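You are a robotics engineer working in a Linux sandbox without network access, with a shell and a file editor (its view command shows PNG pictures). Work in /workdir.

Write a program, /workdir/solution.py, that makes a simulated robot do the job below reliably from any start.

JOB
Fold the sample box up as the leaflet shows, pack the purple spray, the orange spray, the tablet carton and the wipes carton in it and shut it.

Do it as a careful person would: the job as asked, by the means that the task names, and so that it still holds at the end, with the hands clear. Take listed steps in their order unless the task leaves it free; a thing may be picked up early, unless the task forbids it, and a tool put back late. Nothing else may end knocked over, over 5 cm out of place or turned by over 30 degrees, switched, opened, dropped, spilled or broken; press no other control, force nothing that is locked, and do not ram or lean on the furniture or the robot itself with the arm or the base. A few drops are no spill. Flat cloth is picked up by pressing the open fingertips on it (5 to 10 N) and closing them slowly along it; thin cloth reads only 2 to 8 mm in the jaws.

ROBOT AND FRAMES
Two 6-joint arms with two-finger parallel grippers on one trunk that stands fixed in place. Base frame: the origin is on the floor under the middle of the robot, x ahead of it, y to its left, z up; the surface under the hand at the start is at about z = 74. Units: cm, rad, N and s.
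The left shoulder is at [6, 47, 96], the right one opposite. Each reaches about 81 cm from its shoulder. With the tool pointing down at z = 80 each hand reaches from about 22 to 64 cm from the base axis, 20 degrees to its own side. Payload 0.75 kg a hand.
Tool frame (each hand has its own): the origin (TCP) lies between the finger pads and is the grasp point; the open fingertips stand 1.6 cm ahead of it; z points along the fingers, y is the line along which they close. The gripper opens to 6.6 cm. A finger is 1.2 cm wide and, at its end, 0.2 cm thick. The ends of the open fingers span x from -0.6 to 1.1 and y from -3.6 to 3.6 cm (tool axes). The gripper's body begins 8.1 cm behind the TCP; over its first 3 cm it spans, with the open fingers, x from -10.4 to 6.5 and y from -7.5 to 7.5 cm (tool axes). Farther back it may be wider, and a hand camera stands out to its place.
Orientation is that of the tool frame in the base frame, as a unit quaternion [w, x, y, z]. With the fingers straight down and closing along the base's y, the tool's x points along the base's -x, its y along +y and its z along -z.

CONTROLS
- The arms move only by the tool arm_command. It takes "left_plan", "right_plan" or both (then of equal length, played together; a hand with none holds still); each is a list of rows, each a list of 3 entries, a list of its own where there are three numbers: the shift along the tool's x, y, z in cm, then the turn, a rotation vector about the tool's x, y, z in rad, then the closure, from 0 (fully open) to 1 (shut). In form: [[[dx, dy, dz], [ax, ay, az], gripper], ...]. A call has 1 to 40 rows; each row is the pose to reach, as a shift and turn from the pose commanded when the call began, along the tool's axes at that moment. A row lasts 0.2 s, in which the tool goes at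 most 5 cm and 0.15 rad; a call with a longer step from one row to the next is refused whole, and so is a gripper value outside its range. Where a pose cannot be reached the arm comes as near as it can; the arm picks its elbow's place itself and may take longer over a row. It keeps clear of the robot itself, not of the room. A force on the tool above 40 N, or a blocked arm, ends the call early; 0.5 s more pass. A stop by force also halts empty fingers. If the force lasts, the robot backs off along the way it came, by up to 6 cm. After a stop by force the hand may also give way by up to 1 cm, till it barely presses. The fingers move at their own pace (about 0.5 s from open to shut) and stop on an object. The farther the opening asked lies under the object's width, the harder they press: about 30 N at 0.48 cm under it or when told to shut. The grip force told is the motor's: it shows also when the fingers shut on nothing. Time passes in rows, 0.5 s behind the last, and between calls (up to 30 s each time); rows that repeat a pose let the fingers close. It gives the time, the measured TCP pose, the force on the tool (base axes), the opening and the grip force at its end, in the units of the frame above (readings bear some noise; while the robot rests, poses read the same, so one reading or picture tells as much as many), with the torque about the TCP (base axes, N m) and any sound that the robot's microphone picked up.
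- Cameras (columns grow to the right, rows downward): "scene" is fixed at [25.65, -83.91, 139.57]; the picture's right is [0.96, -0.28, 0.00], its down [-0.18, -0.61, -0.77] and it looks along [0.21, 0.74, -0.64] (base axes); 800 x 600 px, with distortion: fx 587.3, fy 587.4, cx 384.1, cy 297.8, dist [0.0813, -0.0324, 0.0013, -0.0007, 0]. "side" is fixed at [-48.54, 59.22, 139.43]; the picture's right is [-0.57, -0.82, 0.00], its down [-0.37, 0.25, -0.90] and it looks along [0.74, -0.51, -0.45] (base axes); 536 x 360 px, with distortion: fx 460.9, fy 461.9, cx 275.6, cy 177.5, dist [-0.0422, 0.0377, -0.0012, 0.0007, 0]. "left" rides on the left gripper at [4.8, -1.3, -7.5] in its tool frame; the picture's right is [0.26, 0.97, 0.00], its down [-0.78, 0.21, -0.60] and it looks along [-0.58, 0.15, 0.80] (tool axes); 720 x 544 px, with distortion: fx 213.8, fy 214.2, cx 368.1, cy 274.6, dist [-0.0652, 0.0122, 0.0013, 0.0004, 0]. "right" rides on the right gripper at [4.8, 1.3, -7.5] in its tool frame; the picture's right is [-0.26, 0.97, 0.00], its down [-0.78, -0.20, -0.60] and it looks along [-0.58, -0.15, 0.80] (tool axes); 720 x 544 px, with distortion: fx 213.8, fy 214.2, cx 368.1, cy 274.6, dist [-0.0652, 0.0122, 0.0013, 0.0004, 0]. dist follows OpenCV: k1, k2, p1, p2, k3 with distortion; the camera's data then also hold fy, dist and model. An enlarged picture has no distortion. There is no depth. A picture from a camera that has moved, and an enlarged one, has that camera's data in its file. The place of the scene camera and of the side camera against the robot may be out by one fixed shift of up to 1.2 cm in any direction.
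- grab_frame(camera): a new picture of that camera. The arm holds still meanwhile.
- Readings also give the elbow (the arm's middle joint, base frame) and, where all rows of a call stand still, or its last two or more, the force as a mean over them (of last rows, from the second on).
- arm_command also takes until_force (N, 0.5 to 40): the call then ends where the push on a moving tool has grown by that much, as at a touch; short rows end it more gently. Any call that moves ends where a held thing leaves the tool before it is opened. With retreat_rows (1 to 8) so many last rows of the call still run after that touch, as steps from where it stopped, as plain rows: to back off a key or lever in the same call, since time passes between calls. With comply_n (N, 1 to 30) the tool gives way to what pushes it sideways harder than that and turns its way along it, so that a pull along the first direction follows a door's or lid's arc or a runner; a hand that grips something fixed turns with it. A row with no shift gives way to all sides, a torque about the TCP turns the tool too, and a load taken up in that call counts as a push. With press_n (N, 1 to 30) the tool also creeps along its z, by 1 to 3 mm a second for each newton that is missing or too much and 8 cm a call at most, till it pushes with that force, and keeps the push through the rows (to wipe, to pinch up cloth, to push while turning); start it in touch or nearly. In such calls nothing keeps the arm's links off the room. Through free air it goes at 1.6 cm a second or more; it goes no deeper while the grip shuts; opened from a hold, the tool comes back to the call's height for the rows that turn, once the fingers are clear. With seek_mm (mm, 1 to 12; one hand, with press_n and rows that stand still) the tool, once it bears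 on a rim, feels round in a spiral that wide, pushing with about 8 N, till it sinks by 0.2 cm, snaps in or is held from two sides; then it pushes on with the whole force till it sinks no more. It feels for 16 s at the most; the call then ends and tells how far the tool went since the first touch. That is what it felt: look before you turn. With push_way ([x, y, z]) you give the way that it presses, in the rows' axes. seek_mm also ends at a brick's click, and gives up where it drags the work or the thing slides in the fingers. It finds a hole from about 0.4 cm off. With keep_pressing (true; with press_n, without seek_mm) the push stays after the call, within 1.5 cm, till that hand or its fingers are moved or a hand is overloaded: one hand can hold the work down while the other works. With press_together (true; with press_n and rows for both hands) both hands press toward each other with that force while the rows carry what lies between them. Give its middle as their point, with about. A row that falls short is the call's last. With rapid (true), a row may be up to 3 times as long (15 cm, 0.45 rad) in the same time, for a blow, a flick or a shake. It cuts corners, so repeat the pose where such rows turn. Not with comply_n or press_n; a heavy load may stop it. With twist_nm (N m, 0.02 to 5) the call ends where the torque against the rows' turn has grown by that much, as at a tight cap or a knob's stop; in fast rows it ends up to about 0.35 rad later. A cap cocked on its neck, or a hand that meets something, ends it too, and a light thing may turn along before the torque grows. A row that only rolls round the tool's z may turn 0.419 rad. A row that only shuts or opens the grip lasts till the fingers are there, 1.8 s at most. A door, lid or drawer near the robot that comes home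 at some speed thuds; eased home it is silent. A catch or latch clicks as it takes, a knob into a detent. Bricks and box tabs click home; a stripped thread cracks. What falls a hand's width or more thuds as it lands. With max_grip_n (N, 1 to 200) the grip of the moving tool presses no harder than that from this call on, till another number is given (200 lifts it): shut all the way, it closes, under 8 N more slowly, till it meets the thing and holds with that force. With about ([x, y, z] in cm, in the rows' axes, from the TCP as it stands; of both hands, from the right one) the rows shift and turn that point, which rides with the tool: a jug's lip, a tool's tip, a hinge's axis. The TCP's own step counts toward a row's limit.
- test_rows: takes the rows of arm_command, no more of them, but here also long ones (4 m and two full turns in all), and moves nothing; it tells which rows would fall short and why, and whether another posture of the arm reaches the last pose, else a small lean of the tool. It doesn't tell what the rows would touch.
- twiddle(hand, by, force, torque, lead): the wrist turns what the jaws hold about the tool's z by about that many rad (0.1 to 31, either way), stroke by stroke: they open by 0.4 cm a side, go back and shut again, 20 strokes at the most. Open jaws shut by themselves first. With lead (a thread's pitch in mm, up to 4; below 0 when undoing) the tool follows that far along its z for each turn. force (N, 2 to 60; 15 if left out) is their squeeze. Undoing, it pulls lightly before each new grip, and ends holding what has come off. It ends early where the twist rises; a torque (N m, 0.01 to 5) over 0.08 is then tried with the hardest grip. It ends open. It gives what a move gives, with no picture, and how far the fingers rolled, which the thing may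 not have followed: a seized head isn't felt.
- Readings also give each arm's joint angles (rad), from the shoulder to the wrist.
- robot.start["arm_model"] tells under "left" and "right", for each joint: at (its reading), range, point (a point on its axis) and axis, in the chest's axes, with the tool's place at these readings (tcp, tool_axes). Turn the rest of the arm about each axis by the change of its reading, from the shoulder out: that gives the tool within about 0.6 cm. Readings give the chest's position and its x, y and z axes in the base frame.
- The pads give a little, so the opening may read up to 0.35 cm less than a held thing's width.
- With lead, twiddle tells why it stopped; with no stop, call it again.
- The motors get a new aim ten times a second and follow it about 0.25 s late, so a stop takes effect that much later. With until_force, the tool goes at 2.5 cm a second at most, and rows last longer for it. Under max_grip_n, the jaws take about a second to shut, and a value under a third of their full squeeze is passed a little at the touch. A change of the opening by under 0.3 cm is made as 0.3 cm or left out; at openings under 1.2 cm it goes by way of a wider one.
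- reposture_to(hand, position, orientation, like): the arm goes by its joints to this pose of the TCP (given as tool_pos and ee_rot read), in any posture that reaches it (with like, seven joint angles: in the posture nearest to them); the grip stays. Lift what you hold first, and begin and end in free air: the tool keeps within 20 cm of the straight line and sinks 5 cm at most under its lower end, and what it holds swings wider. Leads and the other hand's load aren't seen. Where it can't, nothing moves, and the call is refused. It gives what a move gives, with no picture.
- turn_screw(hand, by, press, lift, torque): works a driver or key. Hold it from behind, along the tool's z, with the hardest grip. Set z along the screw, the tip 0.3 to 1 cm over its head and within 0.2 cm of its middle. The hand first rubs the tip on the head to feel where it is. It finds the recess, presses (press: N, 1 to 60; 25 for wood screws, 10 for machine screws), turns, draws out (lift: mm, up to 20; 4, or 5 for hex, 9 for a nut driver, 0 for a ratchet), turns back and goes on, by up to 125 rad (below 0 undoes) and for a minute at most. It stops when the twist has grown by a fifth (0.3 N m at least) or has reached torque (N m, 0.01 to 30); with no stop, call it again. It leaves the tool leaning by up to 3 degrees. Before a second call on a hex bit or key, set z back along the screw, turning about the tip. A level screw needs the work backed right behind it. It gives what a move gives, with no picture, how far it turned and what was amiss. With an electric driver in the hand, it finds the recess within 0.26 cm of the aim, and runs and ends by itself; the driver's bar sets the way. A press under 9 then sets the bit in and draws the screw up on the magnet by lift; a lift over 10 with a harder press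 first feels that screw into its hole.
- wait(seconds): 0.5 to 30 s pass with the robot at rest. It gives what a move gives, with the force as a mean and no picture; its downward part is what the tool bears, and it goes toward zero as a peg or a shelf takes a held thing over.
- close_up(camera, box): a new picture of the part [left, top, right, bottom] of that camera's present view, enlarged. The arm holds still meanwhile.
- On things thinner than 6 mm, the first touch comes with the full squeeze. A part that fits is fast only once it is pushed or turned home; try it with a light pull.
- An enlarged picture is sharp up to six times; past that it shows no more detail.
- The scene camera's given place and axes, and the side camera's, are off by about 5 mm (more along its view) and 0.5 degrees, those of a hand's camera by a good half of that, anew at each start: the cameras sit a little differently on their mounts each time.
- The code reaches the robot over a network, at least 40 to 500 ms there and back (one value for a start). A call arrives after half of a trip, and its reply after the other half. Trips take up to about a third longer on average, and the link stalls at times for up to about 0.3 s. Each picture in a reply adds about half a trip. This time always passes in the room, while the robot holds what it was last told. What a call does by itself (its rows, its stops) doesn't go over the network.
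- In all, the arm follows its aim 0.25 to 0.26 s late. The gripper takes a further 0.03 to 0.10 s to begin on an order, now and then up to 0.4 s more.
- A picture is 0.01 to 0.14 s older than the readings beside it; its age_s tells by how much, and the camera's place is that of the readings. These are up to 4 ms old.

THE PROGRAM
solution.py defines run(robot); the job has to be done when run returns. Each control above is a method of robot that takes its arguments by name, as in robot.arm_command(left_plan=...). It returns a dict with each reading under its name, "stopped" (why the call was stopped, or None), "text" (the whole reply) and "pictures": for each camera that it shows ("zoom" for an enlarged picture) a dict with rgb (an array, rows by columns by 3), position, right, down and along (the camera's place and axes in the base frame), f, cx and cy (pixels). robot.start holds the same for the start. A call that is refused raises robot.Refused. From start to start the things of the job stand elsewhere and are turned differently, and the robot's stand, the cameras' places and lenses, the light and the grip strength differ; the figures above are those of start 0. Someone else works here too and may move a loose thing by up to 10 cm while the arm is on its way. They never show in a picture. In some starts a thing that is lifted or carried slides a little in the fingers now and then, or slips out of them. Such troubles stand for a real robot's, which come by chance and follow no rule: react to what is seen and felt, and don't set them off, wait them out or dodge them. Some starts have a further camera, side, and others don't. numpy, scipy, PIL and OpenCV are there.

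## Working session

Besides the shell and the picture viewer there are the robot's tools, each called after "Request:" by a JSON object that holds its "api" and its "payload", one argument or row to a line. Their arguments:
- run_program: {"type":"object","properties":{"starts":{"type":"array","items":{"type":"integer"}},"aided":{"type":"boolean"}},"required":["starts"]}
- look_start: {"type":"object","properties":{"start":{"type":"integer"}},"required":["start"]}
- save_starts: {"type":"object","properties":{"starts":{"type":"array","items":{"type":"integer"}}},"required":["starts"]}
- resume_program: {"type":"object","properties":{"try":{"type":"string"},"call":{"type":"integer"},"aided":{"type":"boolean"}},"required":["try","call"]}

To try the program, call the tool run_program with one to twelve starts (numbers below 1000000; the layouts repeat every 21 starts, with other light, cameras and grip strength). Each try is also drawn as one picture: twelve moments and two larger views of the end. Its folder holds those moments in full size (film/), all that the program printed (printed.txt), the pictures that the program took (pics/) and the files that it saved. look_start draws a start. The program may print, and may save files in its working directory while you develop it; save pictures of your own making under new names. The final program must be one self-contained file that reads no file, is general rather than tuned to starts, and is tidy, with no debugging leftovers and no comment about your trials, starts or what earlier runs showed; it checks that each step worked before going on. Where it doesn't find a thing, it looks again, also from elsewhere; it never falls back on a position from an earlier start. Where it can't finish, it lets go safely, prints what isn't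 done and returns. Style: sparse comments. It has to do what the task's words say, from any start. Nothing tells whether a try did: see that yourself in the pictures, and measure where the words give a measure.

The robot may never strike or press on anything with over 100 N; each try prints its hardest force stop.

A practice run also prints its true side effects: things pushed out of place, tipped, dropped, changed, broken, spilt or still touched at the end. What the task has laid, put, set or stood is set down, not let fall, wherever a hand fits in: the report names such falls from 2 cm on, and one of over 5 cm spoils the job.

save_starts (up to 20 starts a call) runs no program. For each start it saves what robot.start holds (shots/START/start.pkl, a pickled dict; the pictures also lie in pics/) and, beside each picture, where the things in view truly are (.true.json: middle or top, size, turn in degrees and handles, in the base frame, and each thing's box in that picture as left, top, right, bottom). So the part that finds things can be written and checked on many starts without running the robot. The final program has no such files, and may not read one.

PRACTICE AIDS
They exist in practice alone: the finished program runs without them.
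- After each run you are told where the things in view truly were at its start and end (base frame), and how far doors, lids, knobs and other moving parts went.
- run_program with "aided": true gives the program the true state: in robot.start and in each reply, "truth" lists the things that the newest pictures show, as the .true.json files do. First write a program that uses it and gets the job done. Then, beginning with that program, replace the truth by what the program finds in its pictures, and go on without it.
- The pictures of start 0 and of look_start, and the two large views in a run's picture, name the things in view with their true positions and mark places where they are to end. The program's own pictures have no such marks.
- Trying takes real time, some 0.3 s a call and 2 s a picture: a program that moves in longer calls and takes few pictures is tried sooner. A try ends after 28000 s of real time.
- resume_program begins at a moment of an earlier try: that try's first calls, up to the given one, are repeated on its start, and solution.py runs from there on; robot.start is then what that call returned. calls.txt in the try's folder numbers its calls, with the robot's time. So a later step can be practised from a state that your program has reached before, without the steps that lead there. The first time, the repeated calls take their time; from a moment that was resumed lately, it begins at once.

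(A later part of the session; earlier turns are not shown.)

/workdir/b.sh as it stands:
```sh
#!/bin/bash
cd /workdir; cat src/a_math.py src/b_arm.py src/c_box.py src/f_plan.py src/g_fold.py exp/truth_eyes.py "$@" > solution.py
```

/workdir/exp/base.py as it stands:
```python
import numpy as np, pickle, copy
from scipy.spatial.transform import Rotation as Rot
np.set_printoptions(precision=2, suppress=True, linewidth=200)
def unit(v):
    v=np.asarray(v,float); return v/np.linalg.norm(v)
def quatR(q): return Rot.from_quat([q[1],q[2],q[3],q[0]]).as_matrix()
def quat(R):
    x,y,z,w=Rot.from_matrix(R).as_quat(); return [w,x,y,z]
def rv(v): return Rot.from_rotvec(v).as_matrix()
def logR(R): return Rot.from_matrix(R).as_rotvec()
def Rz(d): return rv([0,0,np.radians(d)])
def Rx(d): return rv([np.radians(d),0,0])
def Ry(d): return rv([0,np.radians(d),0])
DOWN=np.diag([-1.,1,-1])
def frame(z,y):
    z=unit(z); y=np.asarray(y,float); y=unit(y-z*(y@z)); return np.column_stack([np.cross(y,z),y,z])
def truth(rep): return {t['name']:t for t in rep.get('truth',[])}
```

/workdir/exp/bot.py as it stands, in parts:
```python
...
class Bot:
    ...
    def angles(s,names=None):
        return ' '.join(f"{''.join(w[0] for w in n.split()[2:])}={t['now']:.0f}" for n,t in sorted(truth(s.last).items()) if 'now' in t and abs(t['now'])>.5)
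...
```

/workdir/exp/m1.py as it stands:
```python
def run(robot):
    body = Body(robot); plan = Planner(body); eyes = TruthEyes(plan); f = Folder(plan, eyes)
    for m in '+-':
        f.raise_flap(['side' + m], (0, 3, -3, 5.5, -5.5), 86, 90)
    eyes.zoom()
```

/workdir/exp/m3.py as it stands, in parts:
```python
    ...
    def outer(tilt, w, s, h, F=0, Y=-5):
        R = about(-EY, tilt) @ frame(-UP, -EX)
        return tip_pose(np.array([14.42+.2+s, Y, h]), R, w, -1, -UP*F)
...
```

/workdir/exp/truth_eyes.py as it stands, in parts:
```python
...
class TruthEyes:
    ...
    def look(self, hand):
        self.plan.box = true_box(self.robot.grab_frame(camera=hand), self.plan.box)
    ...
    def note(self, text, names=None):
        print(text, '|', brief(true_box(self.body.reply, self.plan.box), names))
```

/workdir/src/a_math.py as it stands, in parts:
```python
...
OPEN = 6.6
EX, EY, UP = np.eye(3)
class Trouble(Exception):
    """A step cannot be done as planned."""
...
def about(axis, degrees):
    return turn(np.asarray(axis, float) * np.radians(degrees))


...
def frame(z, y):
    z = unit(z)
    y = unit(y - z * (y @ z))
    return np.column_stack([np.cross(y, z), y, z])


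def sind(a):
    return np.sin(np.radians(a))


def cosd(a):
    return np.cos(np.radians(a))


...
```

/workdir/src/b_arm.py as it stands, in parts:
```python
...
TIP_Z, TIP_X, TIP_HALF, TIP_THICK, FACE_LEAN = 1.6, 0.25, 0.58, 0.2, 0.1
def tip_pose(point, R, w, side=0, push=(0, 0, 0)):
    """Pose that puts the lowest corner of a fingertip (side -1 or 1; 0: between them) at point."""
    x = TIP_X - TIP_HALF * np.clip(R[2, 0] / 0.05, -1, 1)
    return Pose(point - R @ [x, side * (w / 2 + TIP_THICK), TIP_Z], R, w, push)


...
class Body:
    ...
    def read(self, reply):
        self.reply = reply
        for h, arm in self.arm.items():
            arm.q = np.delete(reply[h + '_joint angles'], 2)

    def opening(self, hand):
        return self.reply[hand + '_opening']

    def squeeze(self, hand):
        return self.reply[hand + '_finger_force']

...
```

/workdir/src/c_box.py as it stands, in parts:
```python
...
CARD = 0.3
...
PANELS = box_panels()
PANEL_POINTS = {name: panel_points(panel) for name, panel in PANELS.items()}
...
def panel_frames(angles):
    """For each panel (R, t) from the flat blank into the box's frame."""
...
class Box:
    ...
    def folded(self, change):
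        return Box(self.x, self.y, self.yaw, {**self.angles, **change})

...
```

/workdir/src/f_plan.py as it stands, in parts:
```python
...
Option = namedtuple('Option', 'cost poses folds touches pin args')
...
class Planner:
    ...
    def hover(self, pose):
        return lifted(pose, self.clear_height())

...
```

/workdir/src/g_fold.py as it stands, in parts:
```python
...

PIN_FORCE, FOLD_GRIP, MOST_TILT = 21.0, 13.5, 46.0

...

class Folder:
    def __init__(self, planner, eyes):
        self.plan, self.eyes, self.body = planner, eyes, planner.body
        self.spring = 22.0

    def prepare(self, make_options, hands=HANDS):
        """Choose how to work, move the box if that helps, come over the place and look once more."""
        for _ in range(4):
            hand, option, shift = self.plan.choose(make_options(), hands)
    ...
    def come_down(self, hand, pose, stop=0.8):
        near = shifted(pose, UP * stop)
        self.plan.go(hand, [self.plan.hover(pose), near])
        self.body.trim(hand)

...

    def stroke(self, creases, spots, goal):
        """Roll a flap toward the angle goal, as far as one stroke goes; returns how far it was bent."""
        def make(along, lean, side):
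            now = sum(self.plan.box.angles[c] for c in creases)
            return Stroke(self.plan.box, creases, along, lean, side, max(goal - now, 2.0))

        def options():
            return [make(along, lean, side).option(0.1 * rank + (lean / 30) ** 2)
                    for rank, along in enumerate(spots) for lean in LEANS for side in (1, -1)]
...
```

Request:
{"api": "run_program", "payload": {
  "starts": [9],
  "aided": true
}}

```text
start 9: the program crashed; ended at 98 s after 78 calls; force stops 0; side effects: none; picture: runs/026_start9/film.png
truly, at the start (base frame, cm): sample box middle [38.3, -8.9, 74.1], turned 176.0 degrees; purple spray middle [27.6, 26.2, 76.1], turned -92.0 degrees; sample box inside top [38.3, -9.1, 74.3], turned 176.0 degrees; orange spray middle [27.4, 19.8, 76.1], turned -92.0 degrees; tablet carton middle [50.3, 14.1, 75.1], turned 4.0 degrees; wipes carton middle [51.7, 25.2, 75.0], turned 37.0 degrees; bottle rest middle [27.4, 23.0, 74.6], turned -92.0 degrees; sample box right side middle [26.3, -8.1, 74.1], turned to 0.0 degrees (shut 90.0, open 0.0); sample box right front ear middle [27.0, 2.6, 74.1], turned to -0.0 degrees (shut 90.0, open 0.0); sample box inner wall middle [39.4, 7.0, 74.1], turned to 0.0 degrees (shut 90.0, open 0.0); sample box right back ear middle [25.6, -18.6, 74.1], turned to 0.0 degrees (shut 90.0, open 0.0); sample box front wall middle [39.0, 1.6, 74.1], turned to -0.0 degrees (shut 90.0, open 0.0); sample box wall top middle [39.2, 4.4, 74.1], turned to -0.0 degrees (shut 90.0, open 0.0); sample box back wall middle [37.6, -19.5, 74.1], turned to -0.0 degrees (shut 90.0, open 0.0); sample box left side middle [50.3, -9.7, 74.1], turned to 0.0 degrees (shut 90.0,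 open 0.0); sample box right lid wing middle [25.9, -29.1, 74.1], turned to 0.0 degrees (shut 90.0, open 0.0)
truly, at the end (base frame, cm): sample box middle [28.4, -8.5, 74.2], turned 177.0 degrees; purple spray middle [27.6, 26.2, 76.1], turned -92.0 degrees; sample box inside top [28.4, -8.6, 74.3], turned 177.0 degrees; orange spray middle [27.4, 19.8, 76.1], turned -92.0 degrees; tablet carton middle [50.3, 14.1, 75.1], turned 4.0 degrees; wipes carton middle [51.7, 25.2, 75.0], turned 37.0 degrees; sample box left side middle [39.2, -9.0, 76.3], turned to 61.5 degrees (shut 90.0, open 0.0); sample box left back ear middle [38.7, -19.5, 76.3], turned to -0.0 degrees (shut 90.0, open 0.0); sample box left front ear middle [39.8, 1.7, 76.3], turned to -0.1 degrees (shut 90.0, open 0.0); sample box back wall middle [27.9, -19.0, 74.2], turned to 0.0 degrees (shut 90.0, open 0.0); sample box front wall middle [29.0, 2.1, 74.2], turned to 0.0 degrees (shut 90.0, open 0.0); sample box wall top middle [29.1, 4.8, 74.2], turned to 0.2 degrees (shut 90.0, open 0.0); sample box inner wall middle [29.2, 7.5, 74.2], turned to 0.2 degrees (shut 90.0, open 0.0); sample box right side middle [16.4, -7.8, 74.2], turned to 0.0 degrees (shut 90.0, open 0.0); sample box left lid wing middle [38.4, -29.9, 74.2], turned to 0.3 degrees (shut 90.0, open 0.0); sample box lid middle [27.4, -29.1, 74.2], turned to -0.0 degrees (shut 90.0, open 0.0)
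truly, parts that move: sample box right side turns from 90 (shut) to 0 (open) degrees: 0 at the start, 0 to 0.1 on the way, 0 at the end; sample box right front ear turns from 90 (shut) to 0 (open) degrees: -0 at the start, -0 to -0 on the way, 0 at the end; sample box inner wall turns from 90 (shut) to 0 (open) degrees: 0 at the start, 0 to 0.2 on the way, 0.2 at the end; sample box right back ear turns from 90 (shut) to 0 (open) degrees: 0 at the start, 0 to 0.4 on the way, 0.4 at the end; sample box front wall turns from 90 (shut) to 0 (open) degrees: -0 at the start, -0 to 0.6 on the way, 0 at the end; sample box wall top turns from 90 (shut) to 0 (open) degrees: -0 at the start, -0 to 0.2 on the way, 0.2 at the end; sample box back wall turns from 90 (shut) to 0 (open) degrees: -0 at the start, -0.1 to 0.1 on the way, 0 at the end; sample box left side turns from 90 (shut) to 0 (open) degrees: 0 at the start, 0 to 113.2 on the way, 61.5 at the end
    tilt 2 op 6.03 N 6.7 | (35.6,-8.6,-2) side+=5
    tilt 46 op 4.4 N 0.1 | (35.1,-8.7,-3) side+=15
['side+'] right lean 12 exp 6.16 met 6.07 end w 5.40 op 4.4 N 0.1 tilt 46 planned 63 F [7.5, 2.6, 24.5] | (35.1,-8.7,-3) side+=15
   rest | (34.0,-8.7,-3) side+=15
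    tilt 1 op 5.96 N 9.4 | (34.1,-8.7,-3) side+=21
    tilt 46 op 4.22 N 10.8 | (33.1,-8.8,-4) side+=65
['side+'] right lean 0 exp 5.97 met 6.03 end w 4.76 op 4.22 N 10.8 tilt 46 planned 80 F [10.7, 4.0, 24.9] | (33.1,-8.8,-4) side+=65
   rest | (31.9,-8.6,-3) side+=30
['side+'] right lean 0 exp 5.79 met 5.70 end w 3.17 op 2.85 N 0.0 tilt 46 planned 110 F [1.7, -0.4, 28.5] | (32.0,-8.6,-3) side+=113
   rest | (29.5,-8.7,-4) side+=61
['side+'] right lean 0 exp 5.15 met 5.11 end w 3.46 op 3.4 N 0.1 tilt 30 planned 110 F [7.0, 6.4, 22.2] | (29.6,-8.7,-4) side+=110
   rest | (28.4,-8.5,-3) side+=62
Traceback (most recent call last):
  File "solution.py", line 726, in run
    f.raise_flap(['side' + m], (0, 3, -3, 5.5, -5.5), 86, 90)
    ~~~~~~~~~~~~^^^^^^^^^^^^^^^^^^^^^^^^^^^^^^^^^^^^^^^^^^^^^
  File "solution.py", line 691, in raise_flap
    raise Trouble(f'the {creases[0]} does not stay up')
<run_path>.Trouble: the side+ does not stay up
```

```bash
cd /workdir
python3 - <<'EOF'
p='/workdir/src/g_fold.py'; s=open(p).read()
a=s.index("PIN_FORCE, FOLD_GRIP"); b=s.index("class Folder:")
s=s[:a]+'''PIN_FORCE, FOLD_GRIP, MOST_TILT = 21.0, 14.5, 46.0
YIELD, SET = 15.0, 0.62


def rest_of(bent):
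    return SET * max(bent - YIELD, 0)


class Stroke:
    """One finger pins the panel beside a crease; the other takes the flap's edge and the hand rolls over the pin.

    Worked out across the crease: s runs outward from it, h up from the table.
    """

    def __init__(self, box, creases, along, lean, side, goal, most_tilt=MOST_TILT):
        self.creases, self.along, self.lean, self.side, self.most_tilt = creases, along, lean, side, most_tilt
        panel = PANELS[creases[0]]
        self.out = panel.out
        self.axis = np.cross(self.out, UP)
        self.foot = panel.hinge * [1, 1, 0] + self.axis * along
        self.start = {c: box.angles[c] for c in creases}
        self.carried = creases[:1] + ['rim', 'inner'] * (creases[0] == 'front') + creases[1:]
        self.profile = self.cross_section(box)
        self.level = -np.degrees(CARD / 6.0)
        self.pin = np.array([0.0, CARD])
        self.edge = self.profile[np.argmax(self.profile @ [1, -0.05])]
        self.flat = self.edge[1] < 1.5
        self.pin[0] = max(self.width(self.profile, self.level) + 0.45 - OPEN, -4.6)
        self.course = self.plan_course(max(goal - sum(self.start.values()), 2.0))
        self.bent = sum(self.start.values()) + self.course[-1][0]

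    def cross_section(self, box):
        frames, found = panel_frames(box.angles), []
        for name in self.carried:
            R, t = frames[name]
            points = PANEL_POINTS[name]
            reach = (points[np.abs((points - self.foot) @ self.axis) < 0.8] - self.foot) @ self.out
            line = self.foot + np.outer(np.linspace(reach.min(), reach.max(), 48), self.out)
            found += [(line + UP * face) @ R.T + t - self.foot for face in (0, CARD)]
        return np.vstack(found) @ np.column_stack([self.out, UP])

    def pose(self, tilt, w, force=0.0, height=0.0):
        R = about(self.axis, tilt) @ about(self.out, self.lean) @ frame(-UP, self.out * self.side)
        point = self.foot + self.out * self.pin[0] + UP * (self.pin[1] + height)
        return tip_pose(point, R, w, -self.side, -UP * force)

    def reach(self, points, tilt):
        """How far points are from the pin along the jaws and up the finger."""
        s, h = (points - self.pin).T
        return s * cosd(tilt) + h * sind(tilt), h * cosd(tilt) - s * sind(tilt)

    def width(self, profile, tilt):
        across, up = self.reach(profile, tilt)
        return (across - TIP_THICK - FACE_LEAN * np.maximum(up, 0))[up > -0.05].max(initial=0)

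    def swung(self, points, gain):
        return (points - [0, CARD / 2]) @ np.array([[cosd(gain), sind(gain)], [-sind(gain), cosd(gain)]]) + [0, CARD / 2]

    def plan_course(self, rise):
        """(fold gained, tilt, opening) as the edge sticks to the finger, as far as the hand may tilt."""
        depth = self.reach(self.edge, self.level)[1]
        course, tilt = [], self.level
        for gain in np.linspace(0, rise, int(rise / 2.5) + 2):
            edge, profile = self.swung(self.edge, gain), self.swung(self.profile, gain)
            span = edge - self.pin
            sticking = np.degrees(np.arctan2(span[1], span[0]) - np.arcsin(min(depth / np.hypot(*span), 1)))
            steep = np.degrees(np.arctan2(edge[1], edge[0]))
            tilt = max(tilt, sticking if steep < 80 else 0, min(steep - 78, tilt + 3) if gain else tilt)
            if tilt > self.most_tilt and steep - self.most_tilt < 60:
                break
            tilt = min(tilt, self.most_tilt)
            w = self.width(profile, tilt)
            across, up = self.reach(profile, tilt)
            lever = np.hypot(*profile[np.argmax(np.where(up > -0.05, across - FACE_LEAN * up, -9))])
            if gain and (lever < 2.4 or (across + FACE_LEAN * up)[up > 0].min() < 0.5):
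                break
            course.append((gain, tilt, w))
        return course

    def folds(self, gain):
        return {c: self.start[c] + max(gain, 0) / len(self.creases) for c in self.creases}

    def rest_gain(self):
        n = len(self.creases)
        return n * rest_of(self.bent / n) - sum(self.start.values())

    def option(self, cost):
        keys = [self.course[len(self.course) // 2], self.course[-1]]
        first = self.pose(self.level, OPEN)
        last = self.pose(*keys[1][1:], height=1.0) if self.flat else first
        poses = [first] + [self.pose(tilt, w) for _, tilt, w in keys] + [last]
        gains = [0] + [k[0] for k in keys] + [self.rest_gain()]
        return Option(cost, poses, [self.folds(g) for g in gains], self.carried, self.foot + self.out * self.pin[0], self)


'''+s[b:]
a=s.index("    def stroke(self, creases")
s=s[:a]+'''    def stroke(self, creases, spots, goal, grip=FOLD_GRIP):
        """Roll a flap toward the angle goal, as far as one stroke goes."""
        def options():
            strokes = [(rank, Stroke(self.plan.box, creases, along, lean, side, goal))
                       for rank, along in enumerate(spots) for lean in LEANS for side in (1, -1)]
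            return [s.option(0.1 * rank + (s.lean / 30) ** 2) for rank, s in strokes]

        hand, chosen = self.prepare(options)
        stroke = Stroke(self.plan.box, creases, chosen.along, chosen.lean, chosen.side, goal)
        level, course, go = stroke.level, stroke.course, self.plan.go
        self.come_down(hand, stroke.pose(level, OPEN))
        go(hand, [stroke.pose(level, OPEN), stroke.pose(level, OPEN, PIN_FORCE)], step=0.5)
        pressed = [stroke.pose(tilt, w, PIN_FORCE) for _, tilt, w in course]
        if stroke.flat:
            tight = course[-1][2] - 1.0
            go(hand, [pressed[0]._replace(w=tight)], max_grip_n=8)
            met = self.body.opening(hand)
            tilts = np.array([tilt for _, tilt, _ in course])
            for low, high, force in ((-9, 2, 8), (2, 16, grip - 1.5), (16, 28, grip - 4.5), (28, 99, grip - 7.5)):
                part = [a._replace(w=tight) for a, tilt in zip(pressed, tilts) if low < tilt <= high]
                if part:
                    go(hand, part, max_grip_n=force)
                    self.eyes.note(f'    <{high} op {self.body.opening(hand)} N {self.body.squeeze(hand)}', creases)
            w = self.body.opening(hand)
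            self.body.arm[hand].want = self.body.arm[hand].want._replace(w=w)
            back = [stroke.pose(tilts[-1], min(w + more, OPEN), 12) for more in (0.3, 0.6, 0.9)]
            free = stroke.pose(tilts[-1], back[-1].w, height=1.0)
        else:
            go(hand, [a._replace(w=a.w - 0.2) for a in pressed], max_grip_n=25)
            met = 0
            self.eyes.note(f'    end w {course[-1][2]:.2f} op {self.body.opening(hand)} N {self.body.squeeze(hand)} F {self.body.reply[hand+"_force"]}', creases)
            back = [a._replace(push=-UP * 12) for a, c in zip(pressed, course) if c[0] > stroke.rest_gain() - 20][::-1]
            free = stroke.pose(level, min(back[-1].w + 0.6, OPEN), height=0.6)
            back.append(stroke.pose(level, free.w, 12))
        go(hand, [*back, free, self.plan.hover(free)])
        self.plan.box = self.plan.box.folded(stroke.folds(stroke.rest_gain()))
        self.eyes.look(hand)
        self.eyes.note(f'{creases} {hand} lean {stroke.lean} pin {stroke.pin[0]:.1f} met {met:.2f}/{course[0][2]:.2f} tilt {course[-1][1]:.0f} planned {stroke.bent:.0f} rest', creases)
        return stroke.bent

    def raise_flap(self, creases, spots, low, high):
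        """Stroke till the flap rests between low and high degrees."""
        n = len(creases)
        wanted = (low + high) / 2
        goal = wanted / SET + YIELD * n
        for _ in range(6):
            if sum(self.plan.box.angles[c] for c in creases) >= low:
                return
            bent = self.stroke(creases, spots, goal)
            if bent > goal - 3:
                goal += (wanted - sum(self.plan.box.angles[c] for c in creases)) / SET
        raise Trouble(f'the {creases[0]} does not stay up')


'''
open(p,'w').write(s)
EOF
sed -i 's/86, 90/82, 90/' exp/m1.py; ./b.sh exp/m1.py && python3 mock.py 9 | cut -c1-150| tail -22
```

```text
    <2 op 4.436154027606979 N 0 | (38.3,-8.9,-4) side+=0
    <16 op 4.436154027606979 N 0 | (38.3,-8.9,-4) side+=0
    <28 op 4.436154027606979 N 0 | (38.3,-8.9,-4) side+=0
    <99 op 4.436154027606979 N 0 | (38.3,-8.9,-4) side+=0
['side+'] right lean 0 pin -1.6 met 4.44/6.18 tilt 45 planned 62 rest | (38.3,-8.9,-4) side+=29
    end w 1.85 op 1.6507946938499167 N 0 F [0, 0, 0] | (38.3,-8.9,-4) side+=29
['side+'] right lean 0 pin -2.4 met 0.00/6.13 tilt 46 planned 129 rest | (38.3,-8.9,-4) side+=71
    end w 1.95 op 1.7482572588891316 N 0 F [0, 0, 0] | (38.3,-8.9,-4) side+=71
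['side+'] right lean 0 pin -4.6 met 0.00/5.45 tilt 46 planned 154 rest | (38.3,-8.9,-4) side+=86
    <2 op 4.436154027606979 N 0 | (38.3,-8.9,-4) side-=0
    <16 op 4.436154027606979 N 0 | (38.3,-8.9,-4) side-=0
    <28 op 4.436154027606979 N 0 | (38.3,-8.9,-4) side-=0
    <99 op 4.436154027606979 N 0 | (38.3,-8.9,-4) side-=0
['side-'] right lean -12 pin -1.6 met 4.44/6.18 tilt 45 planned 62 rest | (38.3,-8.9,-4) side-=29
    end w 1.85 op 1.6507946938499167 N 0 F [0, 0, 0] | (38.3,-8.9,-4) side-=29
['side-'] right lean 0 pin -2.4 met 0.00/6.13 tilt 46 planned 129 rest | (38.3,-8.9,-4) side-=71
    end w 1.95 op 1.7482572588891316 N 0 F [0, 0, 0] | (38.3,-8.9,-4) side-=71
['side-'] right lean -12 pin -4.6 met 0.00/5.45 tilt 46 planned 154 rest | (38.3,-8.9,-4) side-=86
mock ok 165.79999999999998 52
```

Request:
{"api": "run_program", "payload": {
  "starts": [9],
  "aided": true
}}

```text
start 9: the program crashed; ended at 90 s after 66 calls; force stops 1, the hardest at 40 N; side effects: none; picture: runs/027_start9/film.png
truly, at the start (base frame, cm): sample box middle [38.3, -8.9, 74.1], turned 176.0 degrees; purple spray middle [27.6, 26.2, 76.1], turned -92.0 degrees; sample box inside top [38.3, -9.1, 74.3], turned 176.0 degrees; orange spray middle [27.4, 19.8, 76.1], turned -92.0 degrees; tablet carton middle [50.3, 14.1, 75.1], turned 4.0 degrees; wipes carton middle [51.7, 25.2, 75.0], turned 37.0 degrees; bottle rest middle [27.4, 23.0, 74.6], turned -92.0 degrees; sample box right side middle [26.3, -8.1, 74.1], turned to 0.0 degrees (shut 90.0, open 0.0); sample box right front ear middle [27.0, 2.6, 74.1], turned to -0.0 degrees (shut 90.0, open 0.0); sample box inner wall middle [39.4, 7.0, 74.1], turned to 0.0 degrees (shut 90.0, open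 0.0); sample box right back ear middle [25.6, -18.6, 74.1], turned to 0.0 degrees (shut 90.0, open 0.0); sample box front wall middle [39.0, 1.6, 74.1], turned to -0.0 degrees (shut 90.0, open 0.0); sample box wall top middle [39.2, 4.4, 74.1], turned to -0.0 degrees (shut 90.0, open 0.0); sample box back wall middle [37.6, -19.5, 74.1], turned to -0.0 degrees (shut 90.0, open 0.0); sample box left side middle [50.3, -9.7, 74.1], turned to 0.0 degrees (shut 90.0, open 0.0); sample box right lid wing middle [25.9, -29.1, 74.1], turned to 0.0 degrees (shut 90.0, open 0.0)
truly, at the end (base frame, cm): sample box middle [37.7, -9.1, 74.1], turned 176.0 degrees; purple spray middle [27.6, 26.2, 76.1], turned -92.0 degrees; sample box inside top [37.7, -9.3, 74.3], turned 176.0 degrees; orange spray middle [27.4, 19.8, 76.1], turned -92.0 degrees; tablet carton middle [50.3, 14.1, 75.1], turned 4.0 degrees; wipes carton middle [51.7, 25.2, 75.0], turned 37.0 degrees; sample box right side middle [25.7, -8.2, 74.2], turned to 0.1 degrees (shut 90.0, open 0.0); sample box right back ear middle [24.9, -18.7, 74.2], turned to 1.2 degrees (shut 90.0, open 0.0); sample box back wall middle [36.9, -19.7, 74.1], turned to 0.0 degrees (shut 90.0, open 0.0); sample box right front ear middle [26.5, 2.5, 74.2], turned to 0.1 degrees (shut 90.0, open 0.0); sample box right lid wing middle [25.1, -29.1, 74.2], turned to 0.0 degrees (shut 90.0, open 0.0); sample box front wall middle [38.5, 1.4, 74.2], turned to 0.1 degrees (shut 90.0, open 0.0); sample box wall top middle [38.8, 4.2, 74.2], turned to -0.1 degrees (shut 90.0, open 0.0); sample box lid middle [36.2, -29.7, 74.1], turned to -0.0 degrees (shut 90.0, open 0.0); sample box left side middle [47.7, -9.9, 76.5], turned to 82.6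 degrees (shut 90.0, open 0.0); sample box inner wall middle [39.0, 6.9, 74.2], turned to -0.0 degrees (shut 90.0, open 0.0)
truly, parts that move: sample box right side turns from 90 (shut) to 0 (open) degrees: 0 at the start, 0 to 0.1 on the way, 0.1 at the end; sample box right front ear turns from 90 (shut) to 0 (open) degrees: -0 at the start, -0 to 0.1 on the way, 0.1 at the end; sample box inner wall turns from 90 (shut) to 0 (open) degrees: 0 at the start, 0 to 0 on the way, -0 at the end; sample box right back ear turns from 90 (shut) to 0 (open) degrees: 0 at the start, 0 to 1.3 on the way, 1.2 at the end; sample box front wall turns from 90 (shut) to 0 (open) degrees: -0 at the start, -0 to 0.2 on the way, 0.1 at the end; sample box wall top turns from 90 (shut) to 0 (open) degrees: -0 at the start, -0.1 to -0 on the way, -0.1 at the end; sample box back wall turns from 90 (shut) to 0 (open) degrees: -0 at the start, -0 to 0.1 on the way, 0 at the end; sample box left side turns from 90 (shut) to 0 (open) degrees: 0 at the start, 0 to 147.4 on the way, 82.6 at the end
    <2 op 6.14 N 9.2 | (38.4,-8.9,-4) side+=5
    <16 op 5.99 N 11.3 | (38.4,-8.9,-4) side+=24
    <28 op 5.81 N 7.8 | (38.4,-8.9,-4) side+=38
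    <99 op 5.37 N 5.3 | (38.4,-8.9,-4) side+=60
['side+'] right lean 0 pin -1.6 met 6.44/6.18 tilt 45 planned 62 rest | (38.1,-9.0,-4) side+=26
    end w 1.76 op 1.52 N 0.1 F [6.2, 4.9, 25.5] | (38.2,-9.1,-4) side+=133
['side+'] right lean 0 pin -2.3 met 0.00/6.14 tilt 46 planned 129 rest | (38.0,-9.1,-4) side+=72
    end w 1.95 op 1.96 N 9.3 F [10.2, 5.5, 23.6] | (38.1,-9.2,-4) side+=147
['side+'] right lean 0 pin -4.6 met 0.00/5.30 tilt 46 planned 154 rest | (37.8,-9.2,-4) side+=83
Traceback (most recent call last):
  File "solution.py", line 745, in run
    f.raise_flap(['side' + m], (0, 3, -3, 5.5, -5.5), 82, 90)
    ~~~~~~~~~~~~^^^^^^^^^^^^^^^^^^^^^^^^^^^^^^^^^^^^^^^^^^^^^
  File "solution.py", line 707, in raise_flap
    bent = self.stroke(creases, spots, goal)
  File "solution.py", line 674, in stroke
    go(hand, [pressed[0]._replace(w=tight)], max_grip_n=8)
    ~~^^^^^^^^^^^^^^^^^^^^^^^^^^^^^^^^^^^^^^^^^^^^^^^^^^^^
  File "solution.py", line 490, in go
    self.body.move({hand: self.box.poses(poses)}, **options)
    ~~~~~~~~~~~~~~^^^^^^^^^^^^^^^^^^^^^^^^^^^^^^^^^^^^^^^^^^
  File "solution.py", line 213, in move
    self.send({h: aims[h][i:i + 40] for h in ways}, options)
    ~~~~~~~~~^^^^^^^^^^^^^^^^^^^^^^^^^^^^^^^^^^^^^^^^^^^^^^^
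  File "solution.py", line 233, in send
    raise Trouble(f"a move was stopped: {self.reply['stopped']}")
<run_path>.Trouble: a move was stopped: stopped in row 2 (right hand): the force on the tool passed its limit at 40 N (the readings are from after the stop); the commanded pose is now the measured one
```

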